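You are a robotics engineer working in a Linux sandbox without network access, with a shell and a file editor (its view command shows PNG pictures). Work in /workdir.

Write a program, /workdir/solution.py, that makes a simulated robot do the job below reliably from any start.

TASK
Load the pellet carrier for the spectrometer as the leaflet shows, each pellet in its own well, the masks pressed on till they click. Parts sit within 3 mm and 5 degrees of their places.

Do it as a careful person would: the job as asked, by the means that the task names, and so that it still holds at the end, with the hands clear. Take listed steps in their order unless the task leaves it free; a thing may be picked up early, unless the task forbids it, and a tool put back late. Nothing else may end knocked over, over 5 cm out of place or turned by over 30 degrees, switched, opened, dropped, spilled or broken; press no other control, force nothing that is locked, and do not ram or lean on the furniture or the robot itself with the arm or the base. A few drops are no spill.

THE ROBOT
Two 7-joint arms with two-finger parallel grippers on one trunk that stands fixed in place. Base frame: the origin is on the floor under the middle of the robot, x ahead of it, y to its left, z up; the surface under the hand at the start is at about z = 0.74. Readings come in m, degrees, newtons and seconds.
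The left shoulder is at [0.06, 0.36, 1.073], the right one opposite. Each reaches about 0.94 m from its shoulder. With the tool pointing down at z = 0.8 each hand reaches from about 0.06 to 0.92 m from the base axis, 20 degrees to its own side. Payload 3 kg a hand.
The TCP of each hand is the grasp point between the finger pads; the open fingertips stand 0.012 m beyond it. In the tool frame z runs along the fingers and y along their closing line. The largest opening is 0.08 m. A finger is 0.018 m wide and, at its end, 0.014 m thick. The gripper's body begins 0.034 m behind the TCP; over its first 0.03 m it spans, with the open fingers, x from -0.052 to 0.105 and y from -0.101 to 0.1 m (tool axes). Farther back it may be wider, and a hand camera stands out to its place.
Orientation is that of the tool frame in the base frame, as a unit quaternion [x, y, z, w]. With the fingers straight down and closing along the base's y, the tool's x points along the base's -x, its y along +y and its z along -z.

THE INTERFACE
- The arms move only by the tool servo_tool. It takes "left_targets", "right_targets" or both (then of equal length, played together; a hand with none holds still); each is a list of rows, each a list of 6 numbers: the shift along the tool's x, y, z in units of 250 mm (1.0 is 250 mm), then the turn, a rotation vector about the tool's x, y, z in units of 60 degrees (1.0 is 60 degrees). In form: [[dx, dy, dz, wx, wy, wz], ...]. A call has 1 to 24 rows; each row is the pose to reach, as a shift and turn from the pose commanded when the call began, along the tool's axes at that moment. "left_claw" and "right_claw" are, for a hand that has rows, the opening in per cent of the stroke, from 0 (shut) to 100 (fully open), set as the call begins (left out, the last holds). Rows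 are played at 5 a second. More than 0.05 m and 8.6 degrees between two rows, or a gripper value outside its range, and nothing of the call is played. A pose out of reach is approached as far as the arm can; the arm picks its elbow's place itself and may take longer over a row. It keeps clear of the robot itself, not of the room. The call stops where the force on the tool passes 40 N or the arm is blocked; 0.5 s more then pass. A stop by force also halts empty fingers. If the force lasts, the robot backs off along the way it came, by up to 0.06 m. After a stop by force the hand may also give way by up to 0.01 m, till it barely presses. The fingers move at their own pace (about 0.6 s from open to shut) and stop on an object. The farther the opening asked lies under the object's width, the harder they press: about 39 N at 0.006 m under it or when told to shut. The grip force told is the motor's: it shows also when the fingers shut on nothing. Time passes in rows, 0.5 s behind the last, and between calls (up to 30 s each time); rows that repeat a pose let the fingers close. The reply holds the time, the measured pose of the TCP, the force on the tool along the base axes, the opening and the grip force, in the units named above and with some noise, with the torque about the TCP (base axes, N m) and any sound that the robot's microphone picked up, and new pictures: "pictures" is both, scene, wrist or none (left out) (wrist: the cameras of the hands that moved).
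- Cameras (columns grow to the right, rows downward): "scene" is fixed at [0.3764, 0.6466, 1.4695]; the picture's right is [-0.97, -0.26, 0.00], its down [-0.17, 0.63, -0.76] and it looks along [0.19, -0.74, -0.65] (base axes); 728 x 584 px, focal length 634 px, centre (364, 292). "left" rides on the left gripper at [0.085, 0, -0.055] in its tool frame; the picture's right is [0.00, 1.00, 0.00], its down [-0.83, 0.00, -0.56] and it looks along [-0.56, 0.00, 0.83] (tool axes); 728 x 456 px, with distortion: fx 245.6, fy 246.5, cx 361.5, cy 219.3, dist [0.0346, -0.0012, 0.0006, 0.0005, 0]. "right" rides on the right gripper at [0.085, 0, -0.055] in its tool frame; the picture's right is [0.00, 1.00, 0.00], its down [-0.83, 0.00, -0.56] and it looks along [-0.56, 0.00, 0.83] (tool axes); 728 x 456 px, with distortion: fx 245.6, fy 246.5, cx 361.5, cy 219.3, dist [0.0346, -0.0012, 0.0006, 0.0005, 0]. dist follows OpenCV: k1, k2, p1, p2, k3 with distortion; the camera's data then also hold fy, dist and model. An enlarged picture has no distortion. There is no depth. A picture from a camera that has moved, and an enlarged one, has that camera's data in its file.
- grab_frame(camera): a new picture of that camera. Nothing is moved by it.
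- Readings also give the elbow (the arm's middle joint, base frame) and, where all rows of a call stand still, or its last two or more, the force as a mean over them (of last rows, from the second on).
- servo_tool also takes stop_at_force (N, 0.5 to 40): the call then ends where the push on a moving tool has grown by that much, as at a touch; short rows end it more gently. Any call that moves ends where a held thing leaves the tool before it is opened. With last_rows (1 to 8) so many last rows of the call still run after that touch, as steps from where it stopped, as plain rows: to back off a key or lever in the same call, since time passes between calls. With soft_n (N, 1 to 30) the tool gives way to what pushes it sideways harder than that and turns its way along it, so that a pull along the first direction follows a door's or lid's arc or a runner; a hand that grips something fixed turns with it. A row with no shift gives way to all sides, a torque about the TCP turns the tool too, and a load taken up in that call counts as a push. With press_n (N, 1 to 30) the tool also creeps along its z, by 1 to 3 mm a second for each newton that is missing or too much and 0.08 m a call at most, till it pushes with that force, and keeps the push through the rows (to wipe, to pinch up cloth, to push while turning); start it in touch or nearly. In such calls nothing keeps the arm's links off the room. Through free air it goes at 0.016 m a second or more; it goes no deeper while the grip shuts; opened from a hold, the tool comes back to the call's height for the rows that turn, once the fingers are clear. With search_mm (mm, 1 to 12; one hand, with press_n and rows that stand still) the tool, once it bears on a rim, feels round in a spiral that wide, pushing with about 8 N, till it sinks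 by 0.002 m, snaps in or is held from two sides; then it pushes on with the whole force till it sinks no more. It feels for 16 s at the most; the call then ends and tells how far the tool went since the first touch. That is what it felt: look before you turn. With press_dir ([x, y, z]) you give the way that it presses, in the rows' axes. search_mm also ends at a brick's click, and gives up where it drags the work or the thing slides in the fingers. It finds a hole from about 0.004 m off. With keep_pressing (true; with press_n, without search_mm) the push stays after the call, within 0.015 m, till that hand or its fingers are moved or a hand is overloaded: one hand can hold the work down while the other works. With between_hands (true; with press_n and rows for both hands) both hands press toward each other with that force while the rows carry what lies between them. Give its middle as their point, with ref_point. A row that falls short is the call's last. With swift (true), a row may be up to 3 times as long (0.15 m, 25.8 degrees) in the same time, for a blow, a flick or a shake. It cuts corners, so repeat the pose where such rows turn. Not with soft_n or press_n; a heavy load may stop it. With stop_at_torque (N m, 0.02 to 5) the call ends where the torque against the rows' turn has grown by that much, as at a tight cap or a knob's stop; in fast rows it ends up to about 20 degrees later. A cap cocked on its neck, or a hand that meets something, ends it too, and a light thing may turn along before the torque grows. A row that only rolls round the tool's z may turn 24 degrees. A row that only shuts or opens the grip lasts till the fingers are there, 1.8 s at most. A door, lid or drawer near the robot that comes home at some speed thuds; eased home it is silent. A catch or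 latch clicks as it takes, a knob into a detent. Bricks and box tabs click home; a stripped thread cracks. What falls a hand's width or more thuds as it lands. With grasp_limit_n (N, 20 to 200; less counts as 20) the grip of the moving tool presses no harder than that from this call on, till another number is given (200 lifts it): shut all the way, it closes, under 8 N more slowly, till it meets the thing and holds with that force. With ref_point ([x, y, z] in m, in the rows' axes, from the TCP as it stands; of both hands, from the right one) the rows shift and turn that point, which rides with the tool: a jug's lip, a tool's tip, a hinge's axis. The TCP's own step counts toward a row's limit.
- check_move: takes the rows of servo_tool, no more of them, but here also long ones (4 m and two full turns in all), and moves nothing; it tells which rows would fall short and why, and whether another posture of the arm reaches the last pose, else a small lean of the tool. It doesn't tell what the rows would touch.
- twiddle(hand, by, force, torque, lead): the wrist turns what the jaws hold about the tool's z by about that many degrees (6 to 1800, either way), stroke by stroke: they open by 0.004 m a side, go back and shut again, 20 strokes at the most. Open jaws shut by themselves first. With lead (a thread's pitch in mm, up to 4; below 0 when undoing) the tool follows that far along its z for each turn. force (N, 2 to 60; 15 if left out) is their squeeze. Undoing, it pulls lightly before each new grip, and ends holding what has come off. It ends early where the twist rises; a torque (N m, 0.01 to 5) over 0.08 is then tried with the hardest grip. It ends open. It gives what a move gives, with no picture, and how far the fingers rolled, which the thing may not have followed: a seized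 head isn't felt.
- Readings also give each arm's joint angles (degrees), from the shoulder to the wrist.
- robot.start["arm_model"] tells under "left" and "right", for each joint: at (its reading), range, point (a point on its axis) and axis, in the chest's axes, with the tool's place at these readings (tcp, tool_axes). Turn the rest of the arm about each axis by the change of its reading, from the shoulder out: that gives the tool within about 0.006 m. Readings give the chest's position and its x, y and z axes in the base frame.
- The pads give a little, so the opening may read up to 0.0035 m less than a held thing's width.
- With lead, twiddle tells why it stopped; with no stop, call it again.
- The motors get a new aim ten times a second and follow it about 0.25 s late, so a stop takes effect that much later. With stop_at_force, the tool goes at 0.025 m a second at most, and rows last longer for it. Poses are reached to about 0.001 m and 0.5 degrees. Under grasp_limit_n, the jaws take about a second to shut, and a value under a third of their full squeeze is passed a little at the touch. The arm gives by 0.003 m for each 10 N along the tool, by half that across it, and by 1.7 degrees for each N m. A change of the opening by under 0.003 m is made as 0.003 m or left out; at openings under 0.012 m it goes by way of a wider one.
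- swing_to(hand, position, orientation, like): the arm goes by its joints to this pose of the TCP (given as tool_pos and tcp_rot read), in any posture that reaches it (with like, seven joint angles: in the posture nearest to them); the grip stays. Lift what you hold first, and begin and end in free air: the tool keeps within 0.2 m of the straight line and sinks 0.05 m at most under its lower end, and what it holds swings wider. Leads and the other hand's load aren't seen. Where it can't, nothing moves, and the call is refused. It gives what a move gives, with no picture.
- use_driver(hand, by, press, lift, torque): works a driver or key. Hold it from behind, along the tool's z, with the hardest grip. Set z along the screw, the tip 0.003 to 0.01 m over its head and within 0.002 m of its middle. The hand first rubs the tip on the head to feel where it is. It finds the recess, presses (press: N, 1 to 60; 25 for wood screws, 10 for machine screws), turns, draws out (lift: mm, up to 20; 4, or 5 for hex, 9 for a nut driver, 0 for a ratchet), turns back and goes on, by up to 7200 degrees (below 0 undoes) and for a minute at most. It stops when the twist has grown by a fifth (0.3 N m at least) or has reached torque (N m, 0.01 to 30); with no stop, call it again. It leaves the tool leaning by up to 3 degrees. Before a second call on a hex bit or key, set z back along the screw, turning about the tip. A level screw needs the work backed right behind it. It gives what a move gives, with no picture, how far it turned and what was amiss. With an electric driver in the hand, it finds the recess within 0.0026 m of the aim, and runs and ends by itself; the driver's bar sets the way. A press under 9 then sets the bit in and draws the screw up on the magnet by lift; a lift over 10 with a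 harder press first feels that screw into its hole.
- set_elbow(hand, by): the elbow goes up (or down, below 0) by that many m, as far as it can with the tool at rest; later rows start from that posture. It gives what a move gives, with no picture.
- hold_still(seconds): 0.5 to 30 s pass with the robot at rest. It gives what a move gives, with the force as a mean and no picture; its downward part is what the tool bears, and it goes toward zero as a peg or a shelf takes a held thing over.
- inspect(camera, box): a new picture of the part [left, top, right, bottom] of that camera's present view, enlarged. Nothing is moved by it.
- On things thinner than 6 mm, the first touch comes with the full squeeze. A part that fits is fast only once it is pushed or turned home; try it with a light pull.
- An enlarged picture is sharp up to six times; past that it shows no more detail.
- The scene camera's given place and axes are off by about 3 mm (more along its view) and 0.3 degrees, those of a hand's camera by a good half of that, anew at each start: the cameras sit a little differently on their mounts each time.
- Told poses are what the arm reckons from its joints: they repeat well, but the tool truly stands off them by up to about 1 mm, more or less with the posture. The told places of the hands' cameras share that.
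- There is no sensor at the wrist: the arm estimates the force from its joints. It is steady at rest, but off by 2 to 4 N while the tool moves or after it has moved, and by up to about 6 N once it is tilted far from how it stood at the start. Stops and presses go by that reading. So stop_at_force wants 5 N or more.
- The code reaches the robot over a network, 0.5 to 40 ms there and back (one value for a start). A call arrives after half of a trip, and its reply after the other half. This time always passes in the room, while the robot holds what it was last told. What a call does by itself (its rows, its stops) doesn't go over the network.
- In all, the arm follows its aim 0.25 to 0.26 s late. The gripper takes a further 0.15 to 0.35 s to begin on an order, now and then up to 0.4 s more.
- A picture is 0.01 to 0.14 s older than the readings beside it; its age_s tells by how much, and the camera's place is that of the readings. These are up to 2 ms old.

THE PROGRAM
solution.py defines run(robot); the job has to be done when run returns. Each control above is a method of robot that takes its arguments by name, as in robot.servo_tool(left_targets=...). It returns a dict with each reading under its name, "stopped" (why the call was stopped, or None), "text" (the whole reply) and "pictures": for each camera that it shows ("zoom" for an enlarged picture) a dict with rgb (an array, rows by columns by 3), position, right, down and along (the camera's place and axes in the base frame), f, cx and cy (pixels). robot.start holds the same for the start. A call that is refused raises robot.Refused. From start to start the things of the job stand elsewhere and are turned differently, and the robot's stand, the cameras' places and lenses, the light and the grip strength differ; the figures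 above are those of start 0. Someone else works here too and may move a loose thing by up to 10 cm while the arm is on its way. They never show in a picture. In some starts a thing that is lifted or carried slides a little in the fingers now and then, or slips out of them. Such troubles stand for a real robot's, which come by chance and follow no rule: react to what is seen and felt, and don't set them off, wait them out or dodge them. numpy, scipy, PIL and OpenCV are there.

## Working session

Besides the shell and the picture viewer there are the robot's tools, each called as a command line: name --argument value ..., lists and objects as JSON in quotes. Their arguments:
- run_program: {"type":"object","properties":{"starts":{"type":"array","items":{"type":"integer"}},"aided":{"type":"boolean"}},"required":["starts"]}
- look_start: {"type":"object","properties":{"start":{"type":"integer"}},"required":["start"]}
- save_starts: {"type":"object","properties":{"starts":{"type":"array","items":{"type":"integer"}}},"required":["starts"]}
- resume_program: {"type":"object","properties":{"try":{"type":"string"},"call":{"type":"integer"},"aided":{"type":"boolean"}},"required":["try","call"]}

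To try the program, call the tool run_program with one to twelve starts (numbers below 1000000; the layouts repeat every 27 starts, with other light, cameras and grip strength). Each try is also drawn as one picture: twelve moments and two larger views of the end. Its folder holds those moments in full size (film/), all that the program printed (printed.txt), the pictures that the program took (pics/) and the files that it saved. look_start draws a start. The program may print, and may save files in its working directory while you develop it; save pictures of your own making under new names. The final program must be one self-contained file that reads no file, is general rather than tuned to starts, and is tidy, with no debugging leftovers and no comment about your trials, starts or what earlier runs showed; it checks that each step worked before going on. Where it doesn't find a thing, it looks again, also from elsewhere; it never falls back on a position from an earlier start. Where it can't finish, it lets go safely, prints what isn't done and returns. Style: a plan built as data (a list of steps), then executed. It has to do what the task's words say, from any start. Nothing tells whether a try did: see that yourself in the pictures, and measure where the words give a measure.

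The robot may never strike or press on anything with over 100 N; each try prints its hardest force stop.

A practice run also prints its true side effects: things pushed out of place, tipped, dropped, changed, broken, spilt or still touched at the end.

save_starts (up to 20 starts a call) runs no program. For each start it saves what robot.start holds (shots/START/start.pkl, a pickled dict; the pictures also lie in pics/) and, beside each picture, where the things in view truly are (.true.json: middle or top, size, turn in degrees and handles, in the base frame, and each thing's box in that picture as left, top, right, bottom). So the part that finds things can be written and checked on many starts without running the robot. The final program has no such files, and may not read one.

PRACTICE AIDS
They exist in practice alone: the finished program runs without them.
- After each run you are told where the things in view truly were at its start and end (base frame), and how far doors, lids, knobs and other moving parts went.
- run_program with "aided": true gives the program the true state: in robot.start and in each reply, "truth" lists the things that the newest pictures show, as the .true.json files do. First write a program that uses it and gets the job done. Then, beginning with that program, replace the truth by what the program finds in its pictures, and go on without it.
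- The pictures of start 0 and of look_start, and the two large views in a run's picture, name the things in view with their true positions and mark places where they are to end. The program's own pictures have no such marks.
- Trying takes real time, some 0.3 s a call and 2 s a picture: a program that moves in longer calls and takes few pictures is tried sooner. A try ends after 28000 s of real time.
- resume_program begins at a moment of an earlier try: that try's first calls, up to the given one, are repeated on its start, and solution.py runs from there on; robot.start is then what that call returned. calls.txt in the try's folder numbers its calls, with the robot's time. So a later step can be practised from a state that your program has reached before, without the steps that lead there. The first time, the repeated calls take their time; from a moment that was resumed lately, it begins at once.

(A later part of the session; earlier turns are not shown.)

```bash
cd /workdir && ls && cat src/a_head.py src/b_vision.py
```

```text
base.py
cal0.npy
cal1.npy
dev.py
exp1.py
exp2.py
exp3.py
exp4.py
g1.py
g2.py
g3.py
g4.py
g5.py
g6.py
g7.py
g8.py
g9.py
geo.py
mont.py
pics
rows.pkl
runs
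shots
solution.py
src
start0
t1.py
t2.py
truth.py
"""Load the spectrometer's pellet carrier as its leaflet shows.

Five steel holders go into the wells, a spacer ring into each holder, the five
pellets onto the rings and a mask over each pellet, pressed on till it clicks.
Everything is found with the hand cameras. Lengths are in m and angles in
degrees; heights are counted from the table top.
"""
from dataclasses import dataclass, field
from itertools import product

import cv2
import numpy as np
from scipy.ndimage import maximum_filter
from scipy.optimize import least_squares
from scipy.spatial.transform import Rotation

MM = 0.001
TABLE_Z = 0.74
UP = np.array([0.0, 0.0, 1.0])
norm = np.linalg.norm


def heading(angle):
    """The level unit vector that points this many degrees left of ahead."""
    return np.array([np.cos(np.radians(angle)), np.sin(np.radians(angle)), 0.0])


def bearing(vector):
    return np.degrees(np.arctan2(vector[1], vector[0]))


def at_height(point, height):
    return np.array([point[0], point[1], TABLE_Z + height])


def apart(a, b):
    """The level distance between two points."""
    return float(np.hypot(a[0] - b[0], a[1] - b[1]))


# ---------------------------------------------------------------- the things

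class Shape:
    """A turned part. Its section, edges and top face are (radius, height) in mm."""

    def __init__(self, name, section, edges, face):
        self.name = name
        self.edges = np.array(edges) * MM
        self.face = np.array(face) * MM
        self.radius, self.height = np.max(section, axis=0) * MM
        self.section = np.zeros((400, 400), np.uint8)
        cv2.fillPoly(self.section, [np.round(np.array(section) * 10).astype(np.int32)], 1)
        self.section = cv2.erode(self.section, np.ones((5, 5), np.uint8))

    def contains(self, points):
        """Which of these points, in the part's own frame, lie in its material."""
        radius = np.round(np.hypot(points[..., 0], points[..., 1]) * 1e4).astype(int)
        height = np.round(points[..., 2] * 1e4).astype(int)
        return (height > 0) & (self.section[height.clip(0, 399), radius.clip(0, 399)] > 0)


WELL = Shape(
    "well",
    section=[(0, 0), (38, 0), (38, 21), (27.1, 21), (25.6, 19.5), (25.6, 9), (0, 9)],
    edges=[(27.1, 21), (25.6, 19.5), (25.6, 9)],
    face=(29, 32, 21))
HOLDER = Shape(
    "holder",
    section=[(0, 0), (24.2, 0), (25, 0.8), (25, 21.4), (24.4, 22), (23, 22), (23, 29.4),
             (22.4, 30), (21.2, 30), (20.5, 29.2), (20.5, 4), (0, 4)],
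    edges=[(21.2, 30), (22.4, 30), (20.5, 29.2), (22.9, 29.4), (24.9, 21.4), (23, 22), (25, 0.8)],
    face=(21.4, 22.2, 30))
SPACER = Shape(
    "spacer",
    section=[(11.9, 0), (19, 0), (20, 1), (20, 17), (19, 18), (11.9, 18)],
    edges=[(11.9, 18), (19, 18), (20, 17), (20, 1), (11.9, 0)],
    face=(13.5, 17.5, 18))
PELLET = Shape(
    "pellet",
    section=[(0, 0), (19, 0), (20, 1), (20, 13), (19, 14), (0, 14)],
    edges=[(16.4, 14), (19, 14), (20, 13), (20, 1)],
    face=(2, 13, 14))
MASK = Shape(
    "mask",
    section=[(24, 0), (26, 0), (26, 16), (25, 17), (16.1, 17), (15, 15.8), (15, 14.3),
             (23.3, 14.3), (23.3, 1)],
    edges=[(16.1, 17), (25, 17), (26, 16), (15, 15.8), (15, 14.3), (26, 0)],
    face=(17.5, 23.5, 17))
PARTS = (HOLDER, SPACER, PELLET, MASK)

# The height of each shape's foot in a loaded well.
SEAT = {WELL: 0.0, HOLDER: 9 * MM, SPACER: 13 * MM, PELLET: 31 * MM, MASK: 31 * MM}
WELL_PITCH = 66 * MM
CARRIER_HALF = np.array([168, 43]) * MM
GRIP_END, GRIP_HALF_WIDTH, GRIP_HEIGHT = 192 * MM, 32 * MM, 34 * MM
LEAFLET_WIDTH, LEAFLET_SLANT, LEAFLET_LEAN = 0.42, 0.30, 30.0


# -------------------------------------------------------------------- seeing

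@dataclass
class Placed:
    """A shape somewhere: the middle of its foot and its axes."""
    shape: Shape
    foot: np.ndarray
    axes: np.ndarray = field(default_factory=lambda: np.eye(3))
    support: float = 0.0

    def contains(self, points):
        return self.shape.contains((points - self.foot) @ self.axes)

    @property
    def lean(self):
        return float(np.degrees(np.arccos(np.clip(self.axes[2, 2], -1, 1))))


def circles(rings, count):
    """Points on (radius, height) rings, and the tangents there."""
    angle = np.linspace(0, 2 * np.pi, count, endpoint=False)
    cos, sin = np.cos(angle), np.sin(angle)
    points = [np.stack([r * cos, r * sin, np.full(count, z)], axis=1) for r, z in rings]
    return np.concatenate(points), np.tile(np.stack([-sin, cos, 0 * cos], axis=1), (len(rings), 1))


def sample(image, pixels):
    """The image between its pixels; zero outside of it."""
    flat = pixels.reshape(-1, pixels.shape[-2], 2).astype(np.float32)
    values = cv2.remap(image, flat, None, cv2.INTER_LINEAR)
    return values.reshape(pixels.shape[:-1] + image.shape[2:])


def edge_field(rgb, blur):
    """Edge strength (0 to 1) times the cosine and sine of twice its direction."""
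    smooth = cv2.GaussianBlur(np.sqrt(rgb.astype(np.float32) + 8), (0, 0), blur)
    gradient = cv2.Scharr(smooth, -1, 1, 0) / 32 + 1j * cv2.Scharr(smooth, -1, 0, 1) / 32
    doubled = (gradient ** 2).sum(axis=2)
    size = np.sqrt(np.abs(doubled)) + 1e-6
    faint = 3 * np.median(size[rgb.any(axis=2)]) + 0.05 / blur
    doubled *= 1 / (size * (size + faint))
    return np.dstack([doubled.real, doubled.imag]).astype(np.float32)


def colour_name(rgb, table):
    """The name of a colour, judged against the table's grey in the same light."""
    relative = np.float32(rgb / table)
    hue, saturation, value = cv2.cvtColor(relative.reshape(1, 1, 3), cv2.COLOR_RGB2HSV)[0, 0]
    if saturation < 0.3:
        return "white" if value > 1.05 else "black" if value < 0.8 else "grey"
    for limit, name in ((14, "red"), (35, "orange"), (75, "brass"), (185, "green"), (280, "blue")):
        if hue < limit:
            return name
    return "red"


class View:
    """One picture without distortion, with the place of its camera."""

    def __init__(self, picture, mount=np.zeros(6), hand=None):
        self.rgb = np.ascontiguousarray(picture["rgb"])
        self.focal = picture["f"]
        self.centre = np.array([picture["cx"], picture["cy"]]) - 0.5
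        self.told = (np.array(picture["position"]),
                     Rotation.from_matrix([picture[k] for k in ("right", "down", "along")]))
        self.hand = hand
        self.fields = {}
        self.remount(mount)

    def remount(self, mount):
        """Correct the told camera by a shift and a turn along its own axes."""
        position, axes = self.told
        self.origin = position + axes.inv().apply(mount[:3])
        self.axes = (Rotation.from_rotvec(mount[3:]) * axes).as_matrix()

    def project(self, points):
        local = (points - self.origin) @ self.axes.T
        return self.centre + self.focal * local[..., :2] / np.maximum(local[..., 2:], 1e-3)

    def shows(self, points, others=()):
        """Which points are in the picture, with neither a finger nor one of `others` in front."""
        pixels = self.project(points)
        shown = ((pixels > 3) & (pixels < np.array(self.rgb.shape[1::-1]) - 4)).all(axis=-1)
        back = self.origin - points
        back /= norm(back, axis=-1, keepdims=True)
        for thing in others:
            rays = points[:, None] + back[:, None] * np.arange(0.5, 70, 0.7)[:, None] * MM
            shown &= ~thing.contains(rays).any(axis=1)
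        if self.hand is not None:
            shown &= ~self.hand.hides(points, self.origin)
        return shown

    def edges(self, blur):
        if blur not in self.fields:
            self.fields[blur] = edge_field(self.rgb, blur)
        return self.fields[blur]

    def outline(self, part, others=(), count=60):
        """The part's edges that this view can see, in the part's own frame."""
        points, tangents = circles(part.shape.edges, count)
        shown = self.shows(part.foot + points @ part.axes.T, (part, *others))
        return points[shown], tangents[shown]

    def agreement(self, points, tangents, blur):
        """How well the picture has edges that run through these points along these tangents."""
        pixels = self.project(points)
        run = self.project(points + tangents * 0.1 * MM) - pixels
        dx, dy = run[..., 0], run[..., 1]
        seen = sample(self.edges(blur), pixels)
        match = (seen[..., 0] * (dy * dy - dx * dx) - seen[..., 1] * 2 * dx * dy)
        return (match / (dx * dx + dy * dy + 1e-12)).mean(axis=-1)

    def fit(self, guess, shift, turn=(0, 0), others=()):
        """Move a guess, within +-shift along and +-turn about its axes, onto the picture's edges."""
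        points, tangents = self.outline(guess, others)
        if len(points) < 25:
            return Placed(guess.shape, guess.foot, guess.axes)
        pivot = UP * guess.shape.height
        span = np.r_[shift, np.radians(turn)]
        grain = np.r_[[MM] * 3, [MM / guess.shape.radius] * 2]
        pixels_per_mm = self.focal * MM / norm(guess.foot - self.origin)
        coarse = round(float(np.clip(0.45 * pixels_per_mm, 1.0, 2.5)), 1)

        def poses(trials):
            turns = Rotation.from_rotvec(np.c_[trials[:, 3:], np.zeros(len(trials))]).as_matrix()
            axes = guess.axes @ turns
            return guess.foot + (trials[:, :3] + pivot) @ guess.axes.T - axes @ pivot, axes

        def scores(trials, blur, every=1):
            feet, axes = poses(trials)
            turned = axes.transpose(0, 2, 1)
            return self.agreement(feet[:, None] + points[::every] @ turned,
                                  tangents[::every] @ turned, blur)

        random = np.random.default_rng(0)
        count = int(np.clip(3 * np.prod(np.maximum(2 * span / grain, 1)), 200, 20000))
        trials = random.uniform(-span, span, (count, 5))
        kept = trials[np.argsort(-scores(trials, coarse, 3))[:12]]
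        for step, blur, keep in ((0.8, coarse, 12), (0.5, coarse, 8), (0.35, 1.0, 6), (0.25, 1.0, 4),
                                 (0.15, 1.0, 2), (0.1, 1.0, 1), (0.06, 1.0, 1), (0.04, 1.0, 1)):
            nudges = random.normal(size=(len(kept), 240 // len(kept), 5)) * step * grain
            nudges[:, 0] = 0
            trials = np.clip(kept[:, None] + nudges, -span, span)
            rated = scores(trials.reshape(-1, 5), blur).reshape(trials.shape[:2])
            order = np.argsort(-rated.max(axis=1))[:keep]
            kept = trials[order, rated.argmax(axis=1)[order]]
        feet, axes = poses(kept)
        return Placed(guess.shape, feet[0], axes[0], float(rated.max()))

    def ring_colour(self, part, inner, outer, height):
        """The median colour on a flat ring of the part, or None where it is out of sight."""
        points = circles([(r, height) for r in np.linspace(inner, outer, 4)], 24)[0]
        points = part.foot + points @ part.axes.T
        points = points[self.shows(points)]
        if len(points) < 12:
            return None
        return np.median(sample(self.rgb, self.project(points)), axis=0) + 1.0

    def plan_view(self, grid, height):
        """The picture as if seen from straight above, true at this height; black where unseen."""
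        pixels = self.project(grid.points(height))
        image = np.maximum(sample(self.rgb, pixels), 1)
        image[((pixels < 1) | (pixels > np.array(self.rgb.shape[1::-1]) - 2)).any(axis=-1)] = 0
        return image


class Grid:
    """A patch of the table in cells of 1 mm: rows along x, columns along y."""

    def __init__(self, low, high):
        self.low = np.array(low[:2], float)
        self.size = tuple(np.round((np.array(high[:2]) - self.low) / MM).astype(int))

    def points(self, height):
        cells = np.indices(self.size).transpose(1, 2, 0)
        return np.dstack([self.low + cells * MM, np.full(self.size, TABLE_Z + height)])

    def place(self, cell, height=0.0):
        return at_height(self.low + np.array(cell) * MM, height)

    def read(self, image, points):
        return sample(image, (points[..., 1::-1] - self.low[::-1]) / MM)


def plan_edges(view, grid, height):
    """The edge field of a plan view, and where it is valid."""
    image = view.plan_view(grid, height)
    valid = cv2.erode(image[..., 0].clip(0, 1), np.ones((9, 9), np.uint8)) > 0
    if not valid.any():
        return np.zeros(grid.size + (2,), np.float32), valid
    return edge_field(image, 1.0) * valid[..., None], valid


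def ring_map(view, grid, shape, seat=0.0):
    """For each cell, how well the shape's top edges would fit there."""
    edges = plan_edges(view, grid, seat + shape.height)[0]
    radii = shape.edges[shape.edges[:, 1] > shape.height - 2 * MM, 0] / MM
    row, column = np.mgrid[-32:33, -32:33]
    weight = sum(np.exp(-(np.hypot(row, column) - r) ** 2) for r in radii)
    kernel = weight / weight.sum() * np.exp(2j * np.arctan2(row, column))
    return (cv2.filter2D(edges[..., 0], -1, kernel.real) + cv2.filter2D(edges[..., 1], -1, kernel.imag))


def peaks(score, least):
    cells = np.argwhere((score == maximum_filter(score, 25)) & (score > least))
    return sorted(cells, key=lambda cell: -score[tuple(cell)])
```

```bash
cd /workdir && cat base.py exp4.py dev.py truth.py mont.py
```

```text
import numpy as np, cv2, time
from scipy.spatial.transform import Rotation as Rot
R0=np.diag([-1.,1.,-1.])
def rot(yaw,tilt=0): return Rot.from_euler('z',yaw,degrees=True).as_matrix()@R0@Rot.from_euler('y',tilt,degrees=True).as_matrix()
class Arm:
    def __init__(s,robot,side):
        s.robot=robot; s.side=side; s.take(robot.start); s.yaw=0; s.tilt=0
    def take(s,r):
        s.r=r
        s.p=np.array(r[s.side+'_tool_pos']); s.R=Rot.from_quat(r[s.side+'_tcp_rot']).as_matrix()
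        s.gap=r[s.side+'_finger_gap']; s.F=np.array(r[s.side+'_ft_force']); s.q=np.array(r[s.side+'_joint angles'])
        return r
    def go(s,p,yaw=None,tilt=None,claw=None,step=0.04,hold=0,**kw):
        a=np.r_[s.p,s.yaw,s.tilt]; b=np.r_[p,s.yaw if yaw is None else yaw,s.tilt if tilt is None else tilt]
        n=max(1,int(np.ceil(max(np.linalg.norm((b-a)[:3])/step,np.linalg.norm((b-a)[3:])/7.5))))
        W=[a+(b-a)*k/n for k in range(1,n+1)]+[b]*hold; s.goal=b
        while W:
            w,W=W[:22],W[22:]
            rows=[[*(s.R.T@(x[:3]-s.p)/0.25),*(Rot.from_matrix(s.R.T@rot(*x[3:])).as_rotvec(degrees=True)/60)] for x in w]
            k={s.side+'_targets':[[float(x) for x in r] for r in rows]}
            if claw is not None: k[s.side+'_claw']=claw
            r=s.take(s.robot.servo_tool(**k,**{a:b for a,b in kw.items() if a!='pictures' or not W})); s.yaw,s.tilt=w[-1][3:]
            if r['stopped']: break
        return r
    def show(s,tag):
        extra=[l for l in s.r['text'].split('\n') if not l.startswith(('left_','right_','chest','time_s','left joints','right joints'))]
        print(tag,'t',s.r['time_s'],'err',np.round((s.p-s.goal[:3])*1e3,1),np.round(Rot.from_matrix(s.R@rot(*s.goal[3:]).T).as_rotvec(degrees=True),2),'z %.1f'%((s.p[2]-.74)*1e3),'F',s.F,'gap',s.gap,s.r[s.side+'_grasp_force'],[e[:170] for e in extra])
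    def claw(s,c,n=1,**kw):
        return s.take(s.robot.servo_tool(**{s.side+'_targets':[[0]*6]*n,s.side+'_claw':c},**kw))
    def zoom(s,P,rad):
        C=s.p+s.R@[0.085,0,-0.055]
        v=s.R.T@(np.array(P)-C)
        x,y,z=v[1],v@[-0.828,0,-0.5608],v@[-0.5608,0,0.828]
        x/=z;y/=z;k=1+0.0346*(x*x+y*y)
        u,w=361.5+245.6*x*k,219.3+246.5*y*k
        h=245.6*rad/z*np.sqrt(1+x*x+y*y)
        b=[max(0,u-h*1.6),max(0,w-h),min(728,u+h*1.6),min(456,w+h)]
        return s.robot.inspect(camera=s.side,box=[int(round(c)) for c in b])
def run(robot):
    L=Arm(robot,'left'); Rr=Arm(robot,'right')
    Rr.go([0.35,-0.5,1.03])
    for A,pts in ((L,[(0.45,0.05),(0.68,0.05),(0.68,0.33),(0.45,0.33)]),(Rr,[(0.45,-0.45),(0.68,-0.45),(0.68,-0.2),(0.45,-0.2)])):
        for p in pts:
            A.go([*p,1.03],0,hold=1,step=0.045)
            robot.inspect(camera=A.side,box=[136,0,591,285])
        if A is L: L.go([0.35,0.5,1.03],step=0.045)
import json,glob,sys,time,numpy as np,cv2
np.set_printoptions(suppress=True,linewidth=170,precision=4)
import os
src=''.join(open(f).read() for f in sorted(glob.glob('/workdir/src/[a-z]_*.py')))
exec(compile(src,'sol','exec'))
from truth import truth
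def pic(f):
    d=json.load(open(f[:-4]+'.json')); d['rgb']=cv2.imread(f)[:,:,::-1].copy(); return d
def draw(v,parts,others=(),scale=1):
    im=cv2.resize(v.rgb,None,fx=scale,fy=scale,interpolation=cv2.INTER_CUBIC)
    for p in parts:
        pts,_=v.outline(p,others)
        for u in v.project(p.foot+pts@p.axes.T): cv2.circle(im,(int((u[0]+.5)*scale),int((u[1]+.5)*scale)),1,(255,0,255),-1)
    return im
def save(ims,cols,f='pics/m1.png',s=1):
    h=max(i.shape[0] for i in ims); w=max(i.shape[1] for i in ims); rows=(len(ims)+cols-1)//cols
    M=np.zeros((rows*h,cols*w,3),np.uint8)
    for k,i in enumerate(ims): M[k//cols*h:k//cols*h+i.shape[0],k%cols*w:k%cols*w+i.shape[1]]=i if i.ndim==3 else i[...,None]
    if s!=1: M=cv2.resize(M,None,fx=s,fy=s,interpolation=cv2.INTER_AREA)
    cv2.imwrite(f,M[:,:,::-1])
NAME={'steel holder':'holder','spacer ring':'spacer','iron ore pellet':'red','limestone pellet':'white','bauxite pellet':'orange','manganese ore pellet':'black','copper ore pellet':'green'}
import json,glob,numpy as np
def truth(s):
    T={}
    for f in glob.glob(f'/workdir/shots/{s}/pics/*.true.json'):
        for t in json.load(open(f))['things']:
            T[(t['name'],tuple(t['centre']))]=t
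    return list(T.values())
import sys
from PIL import Image, ImageDraw
def mont(files, out, cols=2, scale=1.0):
    ims=[Image.open(f).convert('RGB') for f in files]
    w=max(i.width for i in ims); h=max(i.height for i in ims)
    rows=(len(ims)+cols-1)//cols
    M=Image.new('RGB',(w*cols,h*rows))
    for k,i in enumerate(ims):
        ImageDraw.Draw(i).text((3,3),files[k][-40:],fill=(255,0,0))
        M.paste(i,((k%cols)*w,(k//cols)*h))
    if scale!=1: M=M.resize((int(M.width*scale),int(M.height*scale)),Image.LANCZOS)
    M.save(out)
if __name__=='__main__':
    mont(sys.argv[4:],sys.argv[1],int(sys.argv[2]),float(sys.argv[3]))
```

View /workdir/start0/pics/000_scene.png

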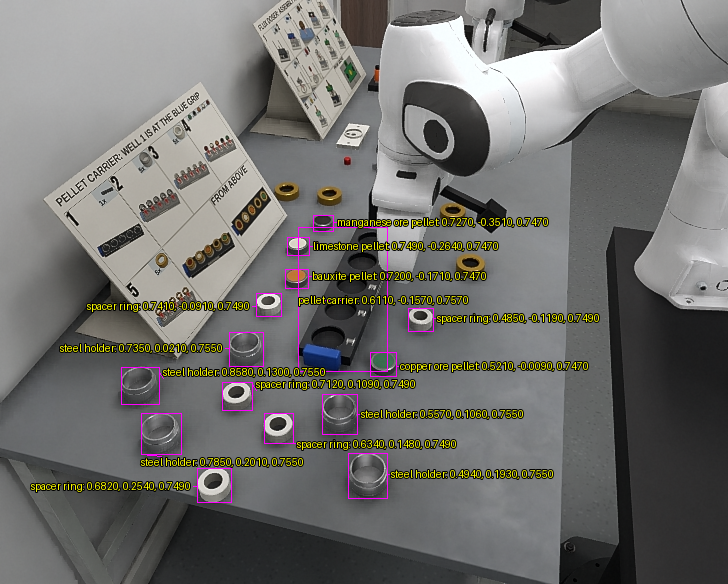

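```bash
cd /workdir && cat t1.py t2.py; ls runs; ls runs/007_start0 runs/007_start0/pics; python mont.py pics/m1.png 2 0.9 runs/007_start6/pics/*zoom.png
```

```text
from dev import *
import pickle
rows=[]
G=Grid((0.28,-0.68),(1.02,0.58))
for s in range(12):
    T=[t for t in truth(s) if t['name'] in NAME]; t0=time.time()
    cy=[t for t in truth(s) if t['name']=='pellet carrier'][0]['centre']
    for k,f in enumerate(sorted(glob.glob(f'runs/007_start{s}/pics/*zoom.png'))):
        v=View(pic(f))
        for sh in PARTS:
            m=ring_map(v,G,sh)
            for c in peaks(m,0.22):
                p=v.fit(Placed(sh,G.place(c)),(2*MM,2*MM,0))
                col=v.ring_colour(p,*sh.face); tab=v.ring_colour(p,sh.radius+0.012,sh.radius+0.025,sh.height); mid=v.ring_colour(p,0.001,0.008,sh.height)
                if col is None or tab is None or mid is None: continue
                near=[t for t in T if apart(t['centre'],p.foot)<0.008]
                lab=NAME[near[0]['name']] if near else 'none'
                frac=v.shows(p.foot+circles([(sh.radius,sh.height)],40)[0]).mean()
                rows.append(dict(s=s,k=k,sh=sh.name,lab=lab,ring=m[tuple(c)],sup=p.support,col=col,tab=tab,mid=mid,foot=p.foot,frac=frac,rel=p.foot-cy,err=(p.foot-near[0]['centre'])[:2] if near else None))
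    print(s,round(time.time()-t0,1),len(rows))
pickle.dump(rows,open('rows.pkl','wb'))
from dev import *
import pickle,collections
rows=pickle.load(open('rows.pkl','rb'))
g=collections.defaultdict(list)
for r in rows:
    lab=r['lab']
    if lab=='none':
        if abs(r['rel'][0])<0.05 and abs(r['rel'][1])<0.19: lab='carrier'
        elif r['rel'][1]<-0.44: lab='otherkit'
    if r['frac']>0.95: g[(r['sh'],lab)].append(r)
q=lambda a:np.round(np.percentile(a,[0,5,50,95,100]),2)
for k in sorted(g):
    R=g[k]; hsv=np.array([cv2.cvtColor(np.float32(r['col']/r['tab']).reshape(1,1,3),cv2.COLOR_RGB2HSV)[0,0] for r in R])
    ok=k[0]==k[1] or (k[0]=='pellet' and k[1] in('red','white','orange','black','green')) or k==('mask','none')
    print(k,len(R),'ring',q([r['ring'] for r in R]),'sup',q([r['sup'] for r in R]),*(('\n      hue',q((hsv[:,0]+40)%360-40),'sat',q(hsv[:,1]),'val',q(hsv[:,2]),'mid',q([r['mid'].mean()/r['col'].mean() for r in R])) if ok else ()))
001_start0
003_start0
004_start0
005_start0
006_start0
007_start0
007_start1
007_start10
007_start11
007_start2
007_start3
007_start4
007_start5
007_start6
007_start7
007_start8
007_start9
runs/007_start0:
calls.txt
film
film.png
pics
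printed.txt
solution.py

runs/007_start0/pics:
000_left.json
000_left.png
000_right.json
000_right.png
000_scene.json
000_scene.png
003_zoom.json
003_zoom.png
005_zoom.json
005_zoom.png
008_zoom.json
008_zoom.png
010_zoom.json
010_zoom.png
014_zoom.json
014_zoom.png
016_zoom.json
016_zoom.png
018_zoom.json
018_zoom.png
021_zoom.json
021_zoom.png
```

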